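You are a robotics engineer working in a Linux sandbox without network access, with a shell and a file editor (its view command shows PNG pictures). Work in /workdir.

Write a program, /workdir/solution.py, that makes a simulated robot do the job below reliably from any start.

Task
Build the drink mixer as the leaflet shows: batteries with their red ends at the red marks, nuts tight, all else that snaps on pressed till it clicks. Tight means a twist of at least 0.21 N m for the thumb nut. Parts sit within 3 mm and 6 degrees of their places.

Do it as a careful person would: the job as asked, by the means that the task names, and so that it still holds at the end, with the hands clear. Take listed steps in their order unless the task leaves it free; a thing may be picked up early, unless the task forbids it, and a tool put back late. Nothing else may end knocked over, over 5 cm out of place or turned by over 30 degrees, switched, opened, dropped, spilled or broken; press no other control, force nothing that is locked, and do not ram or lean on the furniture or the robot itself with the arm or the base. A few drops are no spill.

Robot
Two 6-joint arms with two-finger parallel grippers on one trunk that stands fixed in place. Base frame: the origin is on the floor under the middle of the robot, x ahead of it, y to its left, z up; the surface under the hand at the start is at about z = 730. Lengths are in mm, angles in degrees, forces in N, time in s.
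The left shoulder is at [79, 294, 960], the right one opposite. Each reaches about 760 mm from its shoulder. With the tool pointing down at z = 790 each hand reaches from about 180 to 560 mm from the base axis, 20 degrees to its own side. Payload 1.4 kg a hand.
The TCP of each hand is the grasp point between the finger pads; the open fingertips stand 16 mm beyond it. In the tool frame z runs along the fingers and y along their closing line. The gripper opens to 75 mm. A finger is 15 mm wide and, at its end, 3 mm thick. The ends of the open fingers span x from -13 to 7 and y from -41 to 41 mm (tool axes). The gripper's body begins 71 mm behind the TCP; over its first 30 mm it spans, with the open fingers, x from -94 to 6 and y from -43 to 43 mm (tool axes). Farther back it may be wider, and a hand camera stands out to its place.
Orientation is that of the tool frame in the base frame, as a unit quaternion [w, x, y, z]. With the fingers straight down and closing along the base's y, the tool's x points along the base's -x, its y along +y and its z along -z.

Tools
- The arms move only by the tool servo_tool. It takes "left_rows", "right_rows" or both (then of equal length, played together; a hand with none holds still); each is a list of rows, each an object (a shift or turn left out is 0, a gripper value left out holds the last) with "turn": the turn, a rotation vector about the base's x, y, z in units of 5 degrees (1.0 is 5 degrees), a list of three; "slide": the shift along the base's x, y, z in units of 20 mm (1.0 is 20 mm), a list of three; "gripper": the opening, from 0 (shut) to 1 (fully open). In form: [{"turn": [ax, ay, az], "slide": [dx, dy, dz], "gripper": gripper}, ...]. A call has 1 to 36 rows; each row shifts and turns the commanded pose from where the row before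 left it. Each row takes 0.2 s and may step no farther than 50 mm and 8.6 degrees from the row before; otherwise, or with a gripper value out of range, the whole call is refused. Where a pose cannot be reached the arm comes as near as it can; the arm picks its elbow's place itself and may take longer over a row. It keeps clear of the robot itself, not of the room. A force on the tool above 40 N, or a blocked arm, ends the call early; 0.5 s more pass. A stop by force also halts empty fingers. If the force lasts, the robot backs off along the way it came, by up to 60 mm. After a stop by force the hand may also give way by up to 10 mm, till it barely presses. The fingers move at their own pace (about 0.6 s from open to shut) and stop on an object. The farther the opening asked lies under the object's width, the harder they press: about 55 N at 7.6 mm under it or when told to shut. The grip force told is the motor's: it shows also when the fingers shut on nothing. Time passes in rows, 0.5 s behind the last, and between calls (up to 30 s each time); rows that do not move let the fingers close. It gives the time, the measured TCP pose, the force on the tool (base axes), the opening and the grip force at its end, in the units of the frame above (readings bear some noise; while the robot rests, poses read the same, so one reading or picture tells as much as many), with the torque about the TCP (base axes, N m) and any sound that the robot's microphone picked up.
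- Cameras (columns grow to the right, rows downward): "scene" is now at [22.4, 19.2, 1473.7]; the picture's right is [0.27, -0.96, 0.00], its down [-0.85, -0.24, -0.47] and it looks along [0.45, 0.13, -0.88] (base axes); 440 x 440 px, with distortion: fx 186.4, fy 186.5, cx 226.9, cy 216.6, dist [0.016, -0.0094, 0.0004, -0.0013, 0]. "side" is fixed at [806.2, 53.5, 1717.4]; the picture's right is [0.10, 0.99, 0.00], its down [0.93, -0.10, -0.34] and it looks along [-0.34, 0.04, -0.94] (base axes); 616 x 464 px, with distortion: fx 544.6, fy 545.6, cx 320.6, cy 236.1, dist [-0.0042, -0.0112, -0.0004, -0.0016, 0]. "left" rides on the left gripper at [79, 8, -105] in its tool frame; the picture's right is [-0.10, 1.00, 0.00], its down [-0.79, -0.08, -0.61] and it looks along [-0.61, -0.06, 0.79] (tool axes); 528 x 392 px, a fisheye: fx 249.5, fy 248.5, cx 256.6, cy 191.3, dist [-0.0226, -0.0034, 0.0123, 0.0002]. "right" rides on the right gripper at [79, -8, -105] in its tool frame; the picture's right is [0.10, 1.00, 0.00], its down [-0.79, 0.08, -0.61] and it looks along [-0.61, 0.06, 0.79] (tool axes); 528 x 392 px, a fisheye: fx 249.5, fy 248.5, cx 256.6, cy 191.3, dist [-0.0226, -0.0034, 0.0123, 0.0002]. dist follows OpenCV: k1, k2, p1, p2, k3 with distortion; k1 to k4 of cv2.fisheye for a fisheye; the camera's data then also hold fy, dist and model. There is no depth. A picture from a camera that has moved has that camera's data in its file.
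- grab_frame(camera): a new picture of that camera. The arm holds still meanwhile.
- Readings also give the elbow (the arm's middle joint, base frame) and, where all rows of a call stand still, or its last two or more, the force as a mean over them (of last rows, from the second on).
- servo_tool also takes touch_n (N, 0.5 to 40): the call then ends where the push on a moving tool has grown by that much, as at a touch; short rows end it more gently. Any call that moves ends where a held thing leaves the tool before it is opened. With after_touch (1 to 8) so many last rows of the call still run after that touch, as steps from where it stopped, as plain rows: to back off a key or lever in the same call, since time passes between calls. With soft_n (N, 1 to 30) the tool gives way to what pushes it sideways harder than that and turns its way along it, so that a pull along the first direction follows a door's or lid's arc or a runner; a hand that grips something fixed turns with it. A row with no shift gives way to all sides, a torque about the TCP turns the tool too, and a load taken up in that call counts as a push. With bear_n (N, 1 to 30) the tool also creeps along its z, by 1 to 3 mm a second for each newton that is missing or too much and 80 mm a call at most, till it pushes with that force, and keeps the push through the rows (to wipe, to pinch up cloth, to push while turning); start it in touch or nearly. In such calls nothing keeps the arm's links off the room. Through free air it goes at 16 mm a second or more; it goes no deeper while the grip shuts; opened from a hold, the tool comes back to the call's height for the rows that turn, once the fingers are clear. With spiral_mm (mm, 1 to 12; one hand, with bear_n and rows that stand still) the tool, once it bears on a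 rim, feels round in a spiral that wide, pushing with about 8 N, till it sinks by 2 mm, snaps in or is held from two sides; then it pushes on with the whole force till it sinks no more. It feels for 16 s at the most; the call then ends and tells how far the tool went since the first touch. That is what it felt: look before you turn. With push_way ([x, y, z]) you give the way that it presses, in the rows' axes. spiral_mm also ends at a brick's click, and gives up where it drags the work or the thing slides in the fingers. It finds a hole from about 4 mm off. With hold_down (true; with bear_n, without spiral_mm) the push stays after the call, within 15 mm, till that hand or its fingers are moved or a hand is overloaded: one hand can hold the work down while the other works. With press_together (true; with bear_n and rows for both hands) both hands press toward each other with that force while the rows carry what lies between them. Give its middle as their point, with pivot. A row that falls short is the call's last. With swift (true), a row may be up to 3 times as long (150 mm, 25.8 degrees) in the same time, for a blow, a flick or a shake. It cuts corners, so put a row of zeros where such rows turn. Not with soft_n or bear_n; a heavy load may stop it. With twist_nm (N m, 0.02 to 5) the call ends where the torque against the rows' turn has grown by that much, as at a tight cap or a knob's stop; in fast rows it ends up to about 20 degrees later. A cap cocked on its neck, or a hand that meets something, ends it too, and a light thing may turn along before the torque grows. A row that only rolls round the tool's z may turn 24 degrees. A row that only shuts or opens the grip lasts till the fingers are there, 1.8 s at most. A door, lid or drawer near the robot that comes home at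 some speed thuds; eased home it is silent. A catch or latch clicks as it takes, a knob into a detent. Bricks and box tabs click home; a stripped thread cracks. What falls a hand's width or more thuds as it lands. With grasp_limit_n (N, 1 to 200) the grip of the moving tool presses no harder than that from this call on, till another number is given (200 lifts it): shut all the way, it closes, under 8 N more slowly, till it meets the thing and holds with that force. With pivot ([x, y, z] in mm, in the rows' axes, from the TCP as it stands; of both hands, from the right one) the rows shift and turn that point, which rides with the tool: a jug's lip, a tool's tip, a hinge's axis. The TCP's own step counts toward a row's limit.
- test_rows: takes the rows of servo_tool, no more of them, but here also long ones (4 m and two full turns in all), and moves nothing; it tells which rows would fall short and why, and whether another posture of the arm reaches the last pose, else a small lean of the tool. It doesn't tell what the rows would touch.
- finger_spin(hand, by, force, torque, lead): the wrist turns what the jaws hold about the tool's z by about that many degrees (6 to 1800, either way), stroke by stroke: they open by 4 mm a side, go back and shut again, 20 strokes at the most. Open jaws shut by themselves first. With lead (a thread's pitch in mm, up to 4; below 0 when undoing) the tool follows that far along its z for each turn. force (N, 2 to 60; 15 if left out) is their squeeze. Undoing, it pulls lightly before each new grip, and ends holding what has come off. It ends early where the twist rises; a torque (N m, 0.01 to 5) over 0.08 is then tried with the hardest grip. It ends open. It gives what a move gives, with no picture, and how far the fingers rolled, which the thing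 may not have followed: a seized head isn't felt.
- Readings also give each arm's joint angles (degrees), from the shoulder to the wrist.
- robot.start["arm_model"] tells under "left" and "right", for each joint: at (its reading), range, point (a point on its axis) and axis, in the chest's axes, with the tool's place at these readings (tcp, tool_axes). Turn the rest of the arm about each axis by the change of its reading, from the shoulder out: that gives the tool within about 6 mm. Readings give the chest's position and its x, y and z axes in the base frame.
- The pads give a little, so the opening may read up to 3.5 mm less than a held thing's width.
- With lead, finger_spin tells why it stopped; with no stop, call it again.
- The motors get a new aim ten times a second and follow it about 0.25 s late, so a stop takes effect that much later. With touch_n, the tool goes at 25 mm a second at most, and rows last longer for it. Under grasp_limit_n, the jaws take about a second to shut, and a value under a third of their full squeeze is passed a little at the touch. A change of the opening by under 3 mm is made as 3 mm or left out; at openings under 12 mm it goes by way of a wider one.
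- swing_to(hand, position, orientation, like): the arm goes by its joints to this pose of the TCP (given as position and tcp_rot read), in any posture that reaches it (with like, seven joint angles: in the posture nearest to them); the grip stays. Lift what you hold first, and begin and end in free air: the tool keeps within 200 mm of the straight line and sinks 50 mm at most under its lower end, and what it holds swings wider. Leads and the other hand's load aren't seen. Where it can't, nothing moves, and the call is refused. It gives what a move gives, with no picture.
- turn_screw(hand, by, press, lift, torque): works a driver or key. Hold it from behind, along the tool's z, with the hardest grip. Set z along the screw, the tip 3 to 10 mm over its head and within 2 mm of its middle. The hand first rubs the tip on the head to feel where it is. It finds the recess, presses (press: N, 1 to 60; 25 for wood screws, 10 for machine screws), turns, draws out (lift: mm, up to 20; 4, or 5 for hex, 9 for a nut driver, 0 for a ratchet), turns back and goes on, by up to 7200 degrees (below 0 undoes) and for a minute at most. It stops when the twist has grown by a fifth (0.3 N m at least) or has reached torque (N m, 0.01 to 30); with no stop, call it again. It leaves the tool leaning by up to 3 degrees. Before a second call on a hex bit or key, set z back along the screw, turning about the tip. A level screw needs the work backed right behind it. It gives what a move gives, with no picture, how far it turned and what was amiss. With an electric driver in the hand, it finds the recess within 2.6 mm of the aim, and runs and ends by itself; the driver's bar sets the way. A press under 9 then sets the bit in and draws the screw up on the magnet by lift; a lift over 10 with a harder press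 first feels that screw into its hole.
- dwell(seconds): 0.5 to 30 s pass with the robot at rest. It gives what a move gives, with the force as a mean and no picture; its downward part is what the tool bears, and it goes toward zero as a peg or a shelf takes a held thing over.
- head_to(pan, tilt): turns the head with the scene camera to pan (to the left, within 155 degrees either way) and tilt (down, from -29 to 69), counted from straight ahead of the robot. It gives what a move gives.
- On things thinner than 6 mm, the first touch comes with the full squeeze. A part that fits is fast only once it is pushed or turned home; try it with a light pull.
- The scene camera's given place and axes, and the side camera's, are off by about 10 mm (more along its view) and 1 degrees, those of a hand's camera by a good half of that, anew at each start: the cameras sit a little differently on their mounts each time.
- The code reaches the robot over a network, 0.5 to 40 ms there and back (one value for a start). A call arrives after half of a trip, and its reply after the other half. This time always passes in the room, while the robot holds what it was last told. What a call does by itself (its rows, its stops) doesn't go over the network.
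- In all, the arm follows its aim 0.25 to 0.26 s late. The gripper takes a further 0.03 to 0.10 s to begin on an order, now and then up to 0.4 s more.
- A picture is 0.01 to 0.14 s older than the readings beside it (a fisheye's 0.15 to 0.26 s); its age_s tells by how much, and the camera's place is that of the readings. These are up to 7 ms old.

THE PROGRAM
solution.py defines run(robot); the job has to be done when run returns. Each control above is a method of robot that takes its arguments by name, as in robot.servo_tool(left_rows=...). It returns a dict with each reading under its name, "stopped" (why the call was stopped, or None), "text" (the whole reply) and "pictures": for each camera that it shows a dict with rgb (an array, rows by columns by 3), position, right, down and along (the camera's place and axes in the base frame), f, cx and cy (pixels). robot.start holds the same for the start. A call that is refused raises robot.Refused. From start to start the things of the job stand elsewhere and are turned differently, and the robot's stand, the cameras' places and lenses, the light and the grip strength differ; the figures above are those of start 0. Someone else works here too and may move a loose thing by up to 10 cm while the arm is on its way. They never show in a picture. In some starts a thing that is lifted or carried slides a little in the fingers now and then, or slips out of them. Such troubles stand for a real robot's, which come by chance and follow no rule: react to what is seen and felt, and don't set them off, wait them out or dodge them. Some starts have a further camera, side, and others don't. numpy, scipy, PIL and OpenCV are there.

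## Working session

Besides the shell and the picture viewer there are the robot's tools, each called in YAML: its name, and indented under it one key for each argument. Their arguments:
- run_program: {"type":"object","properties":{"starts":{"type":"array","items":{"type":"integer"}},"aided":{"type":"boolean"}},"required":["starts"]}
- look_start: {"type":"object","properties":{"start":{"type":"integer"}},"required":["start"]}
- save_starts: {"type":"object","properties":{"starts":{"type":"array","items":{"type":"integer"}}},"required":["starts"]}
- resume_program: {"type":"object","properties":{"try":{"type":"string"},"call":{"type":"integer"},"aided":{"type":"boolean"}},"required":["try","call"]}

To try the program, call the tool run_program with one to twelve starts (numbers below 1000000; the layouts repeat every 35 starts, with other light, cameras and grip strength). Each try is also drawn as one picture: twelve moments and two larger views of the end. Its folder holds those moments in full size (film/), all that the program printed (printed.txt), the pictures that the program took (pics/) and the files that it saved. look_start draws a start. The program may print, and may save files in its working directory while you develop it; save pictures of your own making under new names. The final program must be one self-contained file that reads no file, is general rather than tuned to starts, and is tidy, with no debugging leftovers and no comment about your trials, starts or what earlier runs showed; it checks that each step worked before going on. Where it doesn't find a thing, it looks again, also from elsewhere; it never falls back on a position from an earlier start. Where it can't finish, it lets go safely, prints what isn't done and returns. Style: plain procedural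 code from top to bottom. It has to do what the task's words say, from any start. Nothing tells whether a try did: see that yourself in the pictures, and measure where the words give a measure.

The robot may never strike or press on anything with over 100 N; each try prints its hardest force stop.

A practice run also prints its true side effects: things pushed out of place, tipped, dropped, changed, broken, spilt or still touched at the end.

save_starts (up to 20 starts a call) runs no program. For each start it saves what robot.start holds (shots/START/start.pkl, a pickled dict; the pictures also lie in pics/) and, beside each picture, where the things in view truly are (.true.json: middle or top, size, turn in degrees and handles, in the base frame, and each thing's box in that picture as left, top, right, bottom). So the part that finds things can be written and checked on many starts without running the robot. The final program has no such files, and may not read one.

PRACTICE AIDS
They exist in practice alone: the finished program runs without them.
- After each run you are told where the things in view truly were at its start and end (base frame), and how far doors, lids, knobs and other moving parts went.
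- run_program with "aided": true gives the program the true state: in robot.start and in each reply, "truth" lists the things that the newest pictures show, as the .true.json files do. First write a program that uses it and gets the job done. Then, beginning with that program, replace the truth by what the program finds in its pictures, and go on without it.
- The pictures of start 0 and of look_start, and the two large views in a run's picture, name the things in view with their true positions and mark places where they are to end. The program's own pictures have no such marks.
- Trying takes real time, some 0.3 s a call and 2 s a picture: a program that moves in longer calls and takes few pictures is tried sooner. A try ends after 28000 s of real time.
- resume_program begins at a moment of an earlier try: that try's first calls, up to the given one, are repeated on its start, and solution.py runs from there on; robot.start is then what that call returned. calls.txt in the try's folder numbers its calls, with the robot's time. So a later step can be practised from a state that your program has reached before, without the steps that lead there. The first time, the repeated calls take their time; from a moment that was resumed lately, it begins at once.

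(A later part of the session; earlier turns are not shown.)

View /workdir/v/a.png

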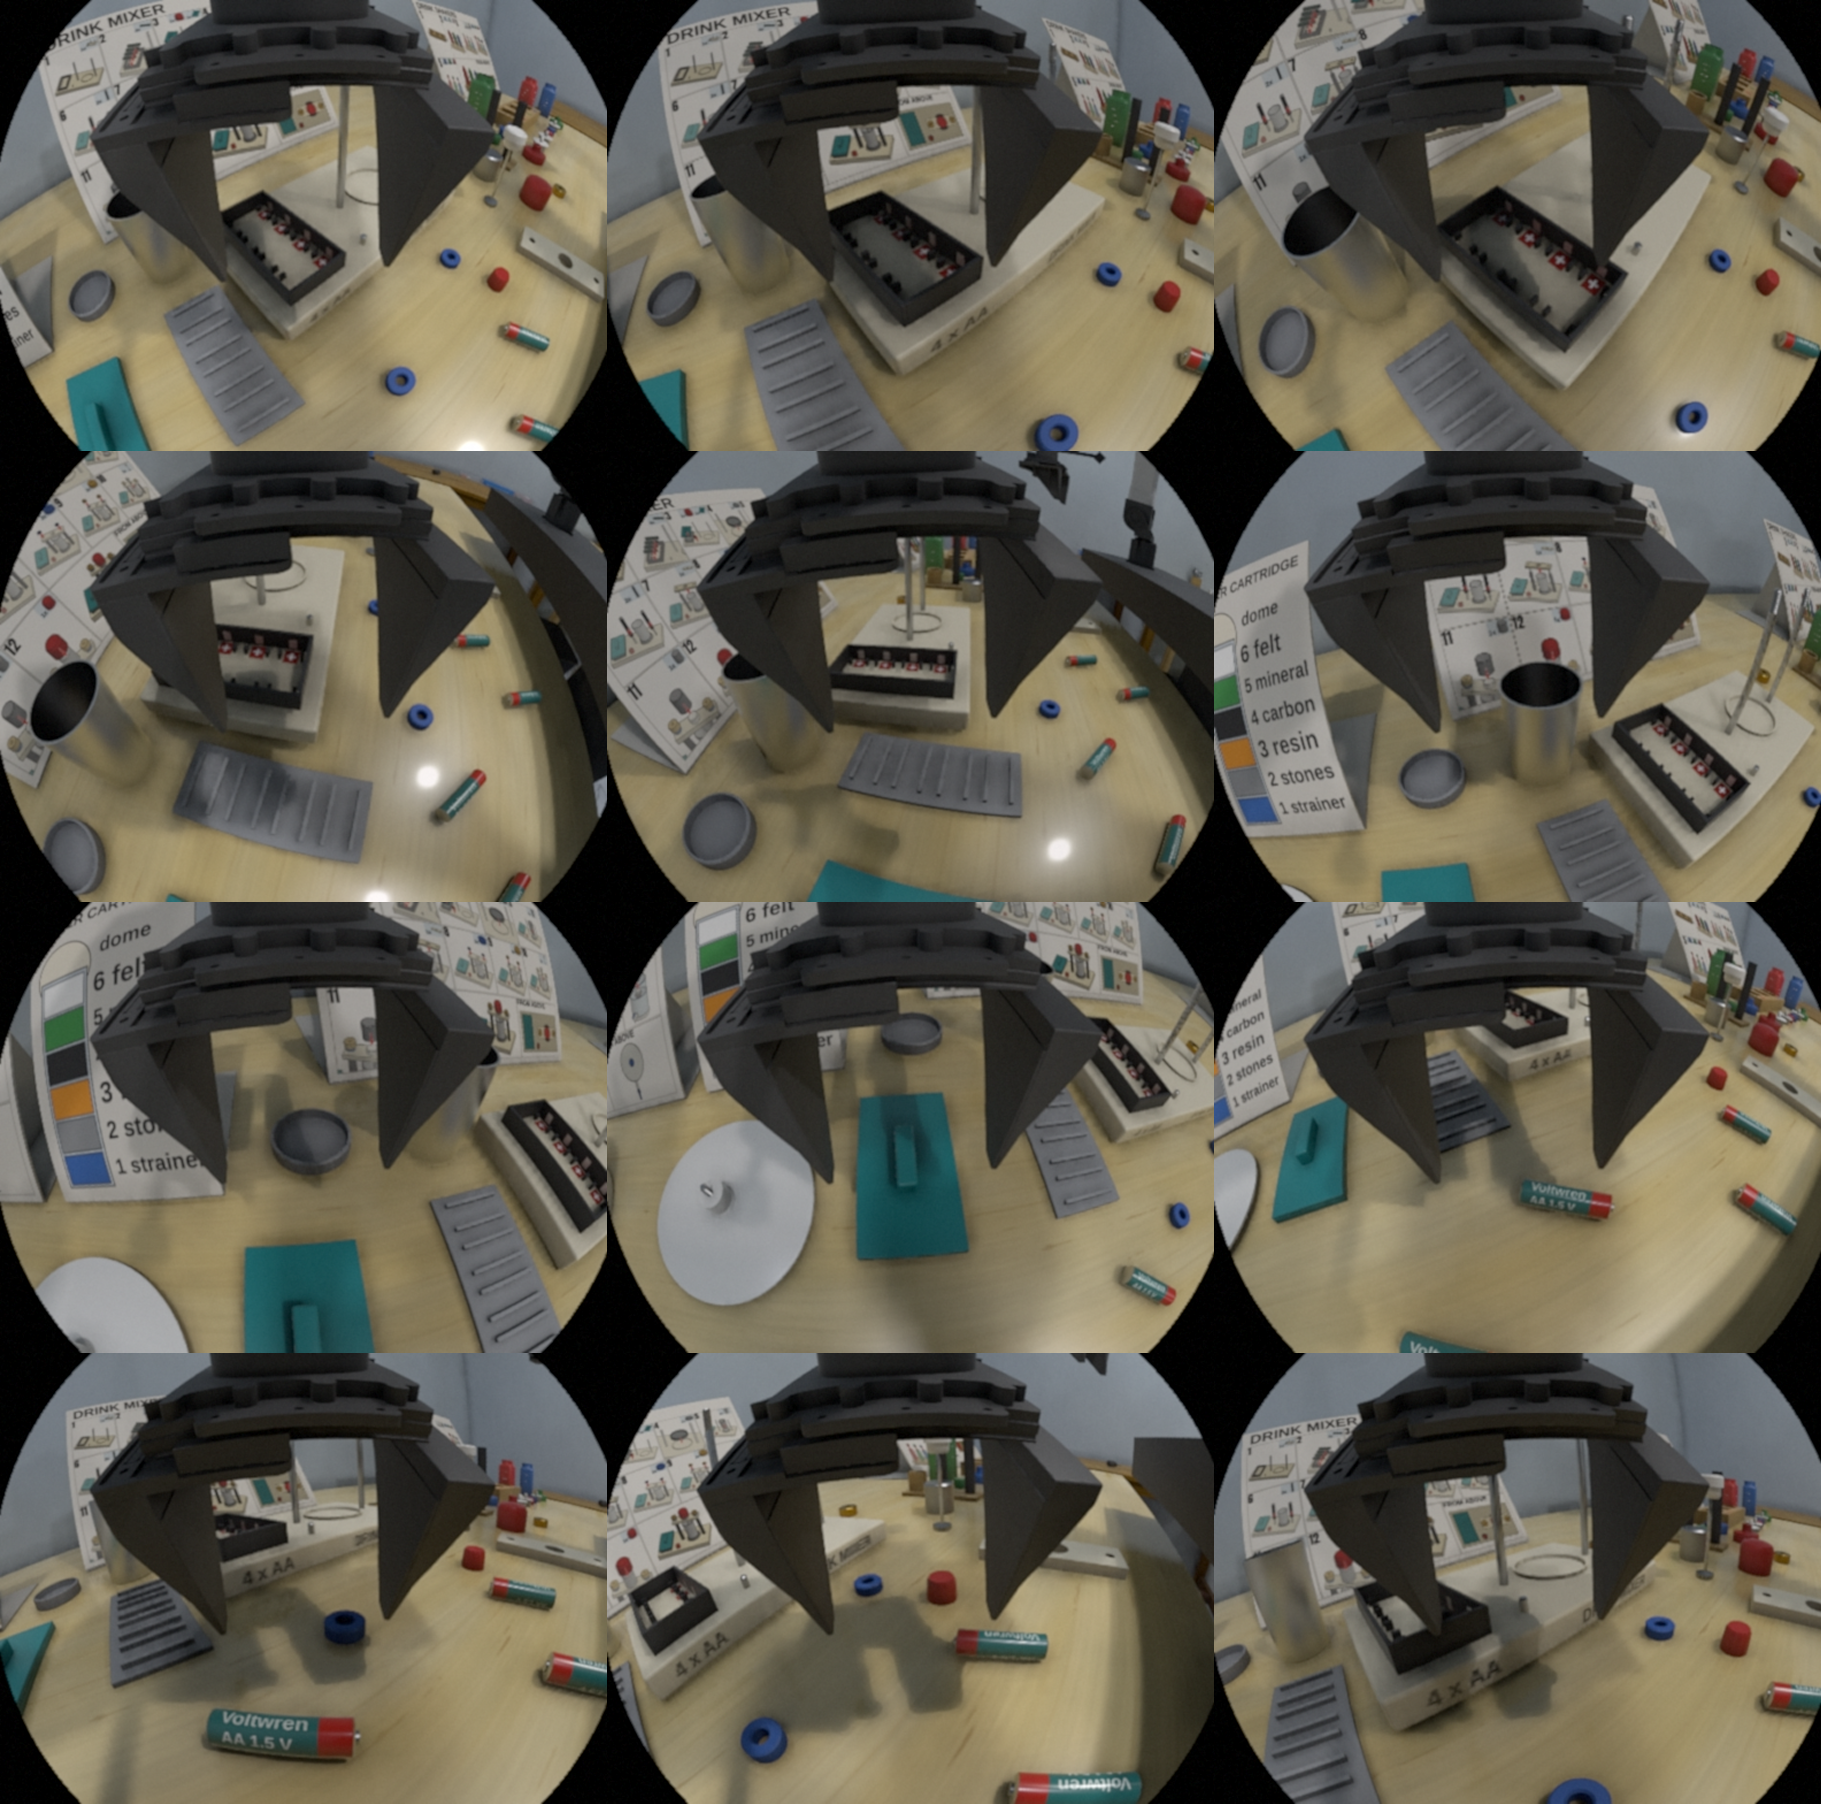

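```bash
cd /workdir; ls; wc -l src/*.py dev/*.py; cat src/00_head.py src/10_geometry.py
```

```text
dev
pics
runs
shots
solution.py
src
start0
v
    9 src/00_head.py
  154 src/10_geometry.py
  144 src/30_calibrate.py
   26 dev/e1.py
   37 dev/e2.py
   16 dev/exp_head.py
   49 dev/geo.py
   48 dev/kin.py
   18 dev/layouts.py
   25 dev/lib.py
   88 dev/sfm.py
   19 dev/t1.py
   23 dev/t2.py
    5 dev/t3.py
   30 dev/t4.py
   17 dev/t5.py
   10 dev/t6.py
   25 dev/t7.py
   20 dev/t8.py
   23 dev/t9.py
    9 dev/tops.py
  795 total
"""Builds the drink mixer as its leaflet shows."""
import math

import cv2
import numpy as np
from scipy import ndimage, sparse
from scipy.spatial.transform import Rotation


# ---------------------------------------------------------------- geometry

TABLE = 730.0
UP = np.array([0.0, 0.0, 1.0])
DOWN = np.diag([-1.0, 1.0, -1.0])
SIDE = {"left": 1, "right": -1}
OTHER = {"left": "right", "right": "left"}
JOINT_LOW = np.array([-148.0, -88, 22, -88, 2, -118])
JOINT_HIGH = np.array([173.0, 118, 175, 88, 178, 118])
UPPER_ARM, FOREARM = 264.0, np.hypot(245, 60)


def norm(v):
    return np.linalg.norm(v, axis=-1)


def unit(v):
    return v / (norm(v)[..., None] + 1e-12)


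def wrap(angle, period=360):
    return (angle + period / 2) % period - period / 2


def rot(vector):
    """The rotation matrix of a rotation vector in degrees."""
    return cv2.Rodrigues(np.radians(np.array(vector, float)))[0]


def rotvec(R):
    return np.degrees(cv2.Rodrigues(np.ascontiguousarray(R[:3, :3]))[0].ravel())


def pose(place=(0, 0, 0), R=np.eye(3)):
    T = np.eye(4)
    T[:3, :3], T[:3, 3] = R, place
    return T


def step_pose(six):
    return pose(six[:3], rot(six[3:]))


def yawed(yaw, place=(0, 0, 0)):
    return pose(place, rot([0, 0, yaw]))


def yaw_of(T):
    return np.degrees(np.arctan2(T[1, 0], T[0, 0]))


def tilt_of(T):
    return np.degrees(np.arccos(np.clip(T[2, 2], -1, 1)))


def inv(T):
    return pose(-T[:3, :3].T @ T[:3, 3], T[:3, :3].T)


def apply(T, points):
    return np.asarray(points) @ T[:3, :3].T + T[:3, 3]


def shifted(T, by):
    return pose(T[:3, 3] + by, T[:3, :3])


def raised(T, by):
    return shifted(T, UP * by)


def gap(A, B):
    """The shift and the turn, in base axes, that lead from pose A to pose B."""
    return B[:3, 3] - A[:3, 3], rotvec(B[:3, :3] @ A[:3, :3].T)


def between(A, B, share):
    shift, turn = gap(A, B)
    return pose(A[:3, 3] + shift * share, rot(turn * share) @ A[:3, :3])


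def pointing(heading, tilt, roll=0):
    """Tool axes: fingers down, tilted up toward the heading, then rolled about themselves."""
    return rot([0, 0, heading]) @ rot([0, -tilt, 0]) @ rot([0, 0, roll]) @ DOWN


def bearing(hand, place):
    """The heading from a hand's shoulder to a place."""
    return np.degrees(np.arctan2(place[1] - 300 * SIDE[hand], place[0] - 60))


def reach(hand, place):
    return np.hypot(place[1] - 300 * SIDE[hand], place[0] - 60)


def forward(hand, q):
    """The tool's pose at these joint angles, and each joint's place and axis."""
    s = SIDE[hand]
    T = pose([60, 300 * s, 960])
    links = ([0, 0, 0], [20, 0, 0], [0, 0, 264], [245, 0, 60], [0, 0, -74], [0, 0, 0])
    axes = np.array([[0, 0, -s], [0, 1, 0], [0, 1, 0], [0, 1, 0], [s, 0, 0], [0, 0, s]], float)
    places, directions = [], []
    for link, axis, angle in zip(links, axes, q - np.array([0, 0, 90, 90, 90, 0])):
        T = T @ pose(link, rot(axis * angle))
        places.append(T[:3, 3])
        directions.append(T[:3, :3] @ axis)
    return T @ pose([-44, 0, -166.3], DOWN), np.array(places), np.array(directions)


def inverse(hand, T):
    """The joint angles for a tool pose; beyond its reach the arm comes out straight."""
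    s = SIDE[hand]
    wrist = T[:3, 3] - T[:3, :3] @ [44, 0, 166.3] - [60, 300 * s, 960]
    heading = math.atan2(wrist[1], wrist[0])
    M = rot([0, 0, -math.degrees(heading)]) @ T[:3, :3] @ DOWN
    pitch, sway, roll = math.atan2(M[0, 2], M[2, 2]), math.asin(max(-1, min(1, -M[1, 2]))), math.atan2(M[1, 0], M[1, 1])
    out = math.hypot(wrist[0], wrist[1]) + 74 * math.sin(pitch) - 20
    up = wrist[2] + 74 * math.cos(pitch)
    bend = math.acos(max(-1, min(1, (out ** 2 + up ** 2 - UPPER_ARM ** 2 - FOREARM ** 2) / (2 * UPPER_ARM * FOREARM))))
    shoulder = math.atan2(out, up) - math.atan2(FOREARM * math.sin(bend), UPPER_ARM + FOREARM * math.cos(bend))
    elbow = bend + math.atan2(60, 245)
    return np.degrees([-s * heading, shoulder, elbow, pitch + math.pi - shoulder - elbow, math.pi / 2 + s * sway, s * roll])


def joint_room(q):
    return min((q - JOINT_LOW).min(), (JOINT_HIGH - q).min())


def project(view, points):
    """The pixels at which a hand camera sees these points."""
    p = (np.asarray(points) - view["T"][:3, 3]) @ view["T"][:3, :3]
    r = np.hypot(p[..., 0], p[..., 1]) + 1e-9
    angle = np.arctan2(r, p[..., 2])
    a2, k = np.minimum(angle * angle, 2.0), view["dist"]
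    scale = angle * (1 + a2 * (k[0] + a2 * (k[1] + a2 * (k[2] + a2 * k[3])))) / r
    return p[..., :2] * scale[..., None] * view["focal"] + view["centre"]


def lens_rays(view, pixels):
    """The directions, in the camera's axes, in which these pixels look."""
    p = (np.asarray(pixels, float) - view["centre"]) / view["focal"]
    r = norm(p) + 1e-9
    angle, k = r, view["dist"]
    for _ in range(6):
        a2 = angle * angle
        angle = r / (1 + a2 * (k[0] + a2 * (k[1] + a2 * (k[2] + a2 * k[3]))))
    return np.concatenate([p * (np.sin(angle) / r)[..., None], np.cos(angle)[..., None]], -1)


def sample(image, pixels):
    flat = np.asarray(pixels, np.float32).reshape(-1, 2)
    grid = np.resize(flat, (len(flat) // 1024 + 1, 1024, 2))
    values = cv2.remap(image, grid, None, cv2.INTER_LINEAR)
    return values.reshape(-1, *image.shape[2:])[:len(flat)].reshape(*pixels.shape[:-1], *image.shape[2:])
```

```bash
cd /workdir; cat src/30_calibrate.py dev/lib.py dev/exp_head.py dev/e2.py
```

```text
# ---------------------------------------------------------------- calibration
# The readings are some degrees off. Each arm's errors are 24 numbers: where its foot stands, its
# joints' offsets, their give under the arm's weight, and how the camera sits on the gripper.

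ERROR_SPREAD = np.array([4, 4, 4, 1, 1, 1] + [2] * 6 + [.03, .01, .03, .1, .3, .001] + [6, 6, 6, 2, 2, 2])
USUAL_GIVE = np.array([-0.1, 0.04, 0.03, 0.5, 1.2, 0])
JITTER = np.array([.4, .4, .4, .06, .06, .06])
LINK_MASS = np.array([1.5, 1.0, 0.45, 0.4, 0.7])


def joint_errors(hand, q, errors, play):
    tool, places, axes = forward(hand, q)
    centres = np.array([places[1:3].mean(0), places[2:4].mean(0), places[3], places[4], apply(tool, [-40, 0, -90])])
    arms = centres - places[:, None]
    borne = np.arange(1, 6) >= np.arange(6)[:, None]
    torques = ((axes[:, None, 1] * arms[..., 0] - axes[:, None, 0] * arms[..., 1]) * LINK_MASS * borne).sum(1) * 0.00981
    torques[0] = play
    return errors[6:12] + (USUAL_GIVE + errors[12:18]) * torques


def foot_pose(hand, errors):
    foot = pose([60, 300 * SIDE[hand], 960])
    return foot @ step_pose(errors[:6]) @ inv(foot)


def true_flange(hand, read, errors, play):
    """Where the gripper truly is when the readings give this pose."""
    q = inverse(hand, read)
    return foot_pose(hand, errors) @ forward(hand, q + joint_errors(hand, q, errors, play))[0] @ step_pose(errors[18:])


def read_flange(hand, true, errors, play):
    """The reading at which the gripper truly has this pose."""
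    q = inverse(hand, inv(foot_pose(hand, errors)) @ true @ inv(step_pose(errors[18:])))
    first = q - joint_errors(hand, q, errors, play)
    return forward(hand, q - joint_errors(hand, first, errors, play))[0]


def matched_rays(views):
    """Pairs of pictures and the rays, in each camera's axes, to the features that both show."""
    sift = cv2.SIFT_create(1000, contrastThreshold=0.015, enable_precise_upscale=True)
    found = []
    for view in views:
        grey = cv2.cvtColor(view["rgb"], cv2.COLOR_RGB2GRAY)
        spots, marks = sift.detectAndCompute(grey, cv2.erode(view["clear"].astype(np.uint8), np.ones((9, 9))))
        found.append((lens_rays(view, [spot.pt for spot in spots]), np.sqrt(marks / marks.sum(1, keepdims=True))))
    pairs = []
    for i, (rays_i, marks_i) in enumerate(found):
        for j, (rays_j, marks_j) in enumerate(found[:i]):
            unlike = 1 - marks_i @ marks_j.T
            best, back = unlike.argmin(1), unlike.argmin(0)
            rows = np.arange(len(best))
            least = unlike[rows, best]
            unlike[rows, best] = 1
            keep = rows[(back[best] == rows) & (least < 0.5 * unlike.min(1)) & (least < 0.08)]
            pairs += [np.r_[i, j, rays_i[k], rays_j[best[k]]] for k in keep]
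    return np.array(pairs)


def fit_arms(views, pairs, unknowns, scales, anchors=None):
    """Fits both arms' errors, and a small jitter for each picture, so that matched rays meet."""
    count = len(views)
    i, j = pairs[:, :2].astype(int).T
    spread = np.r_[ERROR_SPREAD, ERROR_SPREAD, np.tile(JITTER, count)]
    columns = np.c_[6 * i[:, None] + np.arange(6), 6 * j[:, None] + np.arange(6)]
    for scale in scales:
        chain = np.c_[np.zeros((6 * count, 48)), np.eye(6 * count)]
        for n, view in enumerate(views):
            first = 0 if view["hand"] == "left" else 24
            errors, jitter = unknowns[first:first + 24], unknowns[48 + 6 * n:54 + 6 * n]
            T = true_flange(view["hand"], view["read"], errors, view["play"]) @ view["mount"]
            view["T"] = pose(T[:3, 3] + jitter[:3], rot(jitter[3:]) @ T[:3, :3])
            for k in range(24):
                nudged = true_flange(view["hand"], view["read"], errors + 0.01 * (np.arange(24) == k), view["play"]) @ view["mount"]
                chain[6 * n:6 * n + 6, first + k] = np.concatenate(gap(T, nudged)) / 0.01
        poses = np.array([view["T"] for view in views])
        a = np.einsum("nij,nj->ni", poses[i, :3, :3], pairs[:, 2:5])
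        b = np.einsum("nij,nj->ni", poses[j, :3, :3], pairs[:, 5:8])
        line, across = poses[j, :3, 3] - poses[i, :3, 3], np.cross(a, b)
        size = np.hypot(norm(np.cross(line, a)), norm(np.cross(line, b))) / 250
        miss = (line * across).sum(1) / size
        weight = 1 / (1 + (miss / scale) ** 2) / (3 * scale) ** 2
        pull = (miss / size)[:, None] / 250 ** 2
        shift = across - pull * (np.cross(a, np.cross(line, a)) + np.cross(b, np.cross(line, b)))
        turn_a = np.cross(a, np.cross(b, line)) + pull * (a * line).sum(1)[:, None] * np.cross(a, line)
        turn_b = np.cross(b, np.cross(line, a)) + pull * (b * line).sum(1)[:, None] * np.cross(b, line)
        slopes = np.c_[-shift, np.radians(turn_a), shift, np.radians(turn_b)]
        J = sparse.csr_matrix(((slopes / size[:, None]).ravel(), (np.repeat(np.arange(len(a)), 12), columns.ravel())),
                              (len(a), 6 * count))
        H, g = (J.T @ sparse.diags(weight) @ J).toarray(), J.T @ (weight * miss)
        if anchors is not None:
            mean = np.tile(np.diag([0, 0, 10, 100, 100, 0]), count) / count
            H += mean.T @ mean
            g += mean.T @ mean @ np.ravel([gap(A, T) for A, T in zip(anchors, poses)])
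        unknowns = unknowns - np.linalg.solve(chain.T @ H @ chain + np.diag(spread ** -2.0), chain.T @ g + unknowns / spread ** 2)
    return unknowns, np.mean(np.abs(miss) < 0.5)


def plane_pixels(view, x, y, z):
    """Where a picture shows each point of a level grid, worked out on a grid four times coarser."""
    xs, ys = x.reshape(-1, 4).mean(1), y.reshape(-1, 4).mean(1)
    points = np.stack(np.broadcast_arrays(xs[:, None], ys, z), -1)
    return cv2.resize(project(view, points).astype(np.float32), (len(y), len(x)))


def levelling(views, span):
    """The motion that lays the table top, found by its grain, level at its height."""
    x, y, heights = 150 + 1.5 * np.arange(384), -480 + 1.5 * np.arange(640), np.linspace(-span, span, 13)
    grains = []
    for view in views:
        wood = cv2.erode((view["clear"] & is_wood(view["colour"])).astype(np.uint8), np.ones((9, 9))).astype(np.float32)
        grey = np.log(view["rgb"].mean(2, dtype=np.float32) + 5)
        grain = cv2.GaussianBlur(grey, (0, 0), 0.8) - cv2.GaussianBlur(grey, (0, 0), 2.5)
        grains.append(np.clip(grain, -0.015, 0.015) * wood)
    agreement = []
    for height in heights:
        laid = np.array([cv2.remap(grain, plane_pixels(view, x, y, TABLE + height), None, cv2.INTER_LINEAR)
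                         for view, grain in zip(views, grains)])
        agreement.append((laid.sum(0) ** 2 - (laid ** 2).sum(0)).reshape(6, 64, 10, 64).sum((1, 3)))
    agreement = np.array(agreement).reshape(len(heights), -1)
    tiles = np.arange(agreement.shape[1])
    peak = agreement.argmax(0).clip(1, len(heights) - 2)
    below, at, above = (agreement[peak + k, tiles] for k in (-1, 0, 1))
    sharp = np.maximum(2 * at - below - above, 1e-6) * (agreement.argmax(0) == peak)
    seen = heights[peak] + (heights[1] - heights[0]) * (above - below) / (2 * sharp + 1e-6) * (sharp > 0)
    xs, ys = np.meshgrid(x.reshape(6, -1).mean(1), y.reshape(10, -1).mean(1), indexing="ij")
    A = np.c_[np.ones(xs.size), xs.ravel() - 400, ys.ravel()]
    plane = np.zeros(3)
    for scale in (10, 5, 2, 1, 0.7, 0.7):
        weight = np.sqrt(sharp / (1 + ((A @ plane - seen) / scale) ** 2))
        plane = np.linalg.lstsq(A * weight[:, None], seen * weight, rcond=None)[0]
    return pose([400, 0, TABLE], rot(np.degrees([-plane[2], plane[1], 0]))) @ pose([-400, 0, -TABLE - plane[0]])


def calibrate(views):
    """Sets each picture's true pose. Gives the arms' errors and the share of matches that fit."""
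    pairs = matched_rays(views)
    unknowns, share = fit_arms(views, pairs, np.zeros(48 + 6 * len(views)), (20, 10, 5, 2, 1, 0.5, 0.4, 0.4))
    for span in (15, 6):
        level = levelling(views, span)
        unknowns, share = fit_arms(views, pairs, unknowns, (0.4, 0.4, 0.4), [level @ view["T"] for view in views])
    return {"left": unknowns[:24], "right": unknowns[24:48]}, share


import os; os.environ['OMP_NUM_THREADS']='1'; os.environ['OPENBLAS_NUM_THREADS']='1'
import glob, pickle, time, json, sys
for _f in sorted(glob.glob('/workdir/src/*.py')): exec(compile(open(_f).read(),_f,'exec'))
np.set_printoptions(precision=2,suppress=True,linewidth=170)
def save(fn,rgb): cv2.imwrite('/workdir/v/'+fn,np.ascontiguousarray(np.clip(rgb,0,255).astype(np.uint8)[:,:,::-1]))
def grid(ims,n):
    ims=list(ims)
    while len(ims)%n: ims.append(np.zeros_like(ims[0]))
    return np.vstack([np.hstack(ims[i:i+n]) for i in range(0,len(ims),n)])
def q2R(q): return Rotation.from_quat([q[1],q[2],q[3],q[0]]).as_matrix()
def cam_pose(c):
    U,_,V=np.linalg.svd(np.array([c['right'],c['down'],c['along']]).T); return pose(c['position'],U@V)
def raw_views(fn):
    L=pickle.load(open(fn,'rb')); out=[]; last=None
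    for n,k,r in L:
        if 'left_position' in r: last=r
        if n=='grab_frame' and k['camera'] in SIDE:
            h=k['camera']; c=r['pictures'][h]
            out.append(dict(hand=h,rgb=c['rgb'],focal=np.array([c['f'],c['fy']]),centre=np.array([c['cx'],c['cy']]),dist=c['dist'],T=cam_pose(c),tcp=pose(last[h+'_position'],q2R(last[h+'_tcp_rot'])),width=last[h+'_gripper_width'],last=last))
    for h in SIDE:
        vs=[v for v in out if v['hand']==h]
        if not vs: continue
        M=[inv(v['tcp'])@v['T'] for v in vs]; m=M[0]@step_pose(np.mean([np.r_[(inv(M[0])@x)[:3,3],rotvec(inv(M[0])@x)] for x in M],0))
        for v in vs: v['mount']=m; v['read']=v['T']@inv(m)
    return out
import pickle, os, time
LOG=[]
def save_log(): pickle.dump(LOG,open('log.pkl','wb'))
class Rec:
    def __init__(s,robot): s.r=robot; s.start=robot.start; s.last=robot.start; s.Refused=robot.Refused; LOG.append(('start',{},robot.start))
    def __getattr__(s,n):
        def f(**k):
            r=getattr(s.r,n)(**k); LOG.append((n,k,r))
            if 'left_position' in r: s.last=r
            return r
        return f
def q2R(q): return Rotation.from_quat([q[1],q[2],q[3],q[0]]).as_matrix()
def pose_(robot,h): return np.array(robot.last[h+'_position']),q2R(robot.last[h+'_tcp_rot'])
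def rows_for(d,rv,step=30,turn=6,n=None):
    n=n or int(max(1,np.ceil(np.linalg.norm(d)/step),np.ceil(np.linalg.norm(rv)/turn)))
    return [{'slide':list(np.asarray(d)/n/20),'turn':list(np.asarray(rv)/n/5)} for _ in range(n)]
SURVEY=[ # x, y, z, heading, tilt, roll
 (250,330,950,5,-8,0),(330,470,960,15,12,-25),(450,420,965,15,22,35),(470,270,960,0,28,-5),(400,230,940,-10,0,-60),
 (300,200,940,-15,-5,60),(480,130,965,-20,26,30),(440,10,960,-35,20,-35),(330,0,945,-45,8,20),(240,90,945,-40,-12,-30),(330,150,990,-20,15,5),(400,330,935,5,5,75)]
def T2(T): return T[:3,3],T[:3,:3]
def run(robot):
    robot=Rec(robot)
    def mv(h,p,R,g=None):
        p0,R0=pose_(robot,h); rows=rows_for(np.array(p)-p0,rotvec(R@R0.T))+[{},{}]
        assert joint_room(inverse(h,pose(p,R)))>0,(h,p,inverse(h,pose(p,R)))
        if g is not None: rows[0]['gripper']=g; rows+=[{},{}]
        r=robot.servo_tool(**{h+'_rows':rows})
        if r['stopped']: print(r['text'])
    def park(h): mv(h,[230,430*SIDE[h],980],pointing(30*SIDE[h],0))
    def look(h,p,hd,t,r=0,g=None): mv(h,p,pointing(hd,t,r),g); robot.grab_frame(camera=h)
    try:
        for h in SIDE: park(h)
        for h,s in SIDE.items():
            for x,y,z,hd,t,r in SURVEY: look(h,[x,y*s,z],hd*s,t,r*s)
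            park(h)
        # openings
        for h,s in SIDE.items():
            for g in(1,0.7,0.4,0.2,0,1): look(h,[300,150*s,930],0,-5,0,g)
            park(h)
        # left looks at right gripper
        for g in(1,0):
          for hd,roll in((90,0),(90,90),(10,0)):
            mv('right',[330,-90,900],pointing(hd,0,0) if roll==0 and hd==10 else pointing(45,0,45 if roll==0 else -90),g)
            for p,hd2,t in(([330,60,900],-75,50),([400,70,880],-100,45)):
                look('left',p,hd2,t)
        mv('right',[330,-200,960],pointing(10,0),1); park('right')
        # close-ups
        for p,hd,t in(([400,100,850],-30,10),([430,90,810],-25,20),([470,95,815],-35,5),([420,130,830],-70,0),([440,200,830],-70,20),([500,200,860],-10,20),([500,280,800],0,10),([400,290,800],0,0),([310,150,780],-20,10),([330,90,765],-30,30),([300,-20,780],-50,25),([400,40,800],-30,35)):
            look('left',p,hd,t)
        mv('left',[350,100,960],pointing(-20,10)); park('left')
        for p,hd,t in(([300,-300,900],20,10),([290,-350,780],0,20),([300,-290,810],20,35),([260,-170,790],30,0),([300,-90,775],40,30),([330,-190,880],30,20),([330,-240,860],40,40),([380,-120,940],30,6),([430,-100,930],30,25),([370,-340,900],0,20),([350,-340,870],0,45),([350,-340,960],0,10),([500,-230,900],10,15)):
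            look('right',p,hd,t)
    finally: save_log()
```

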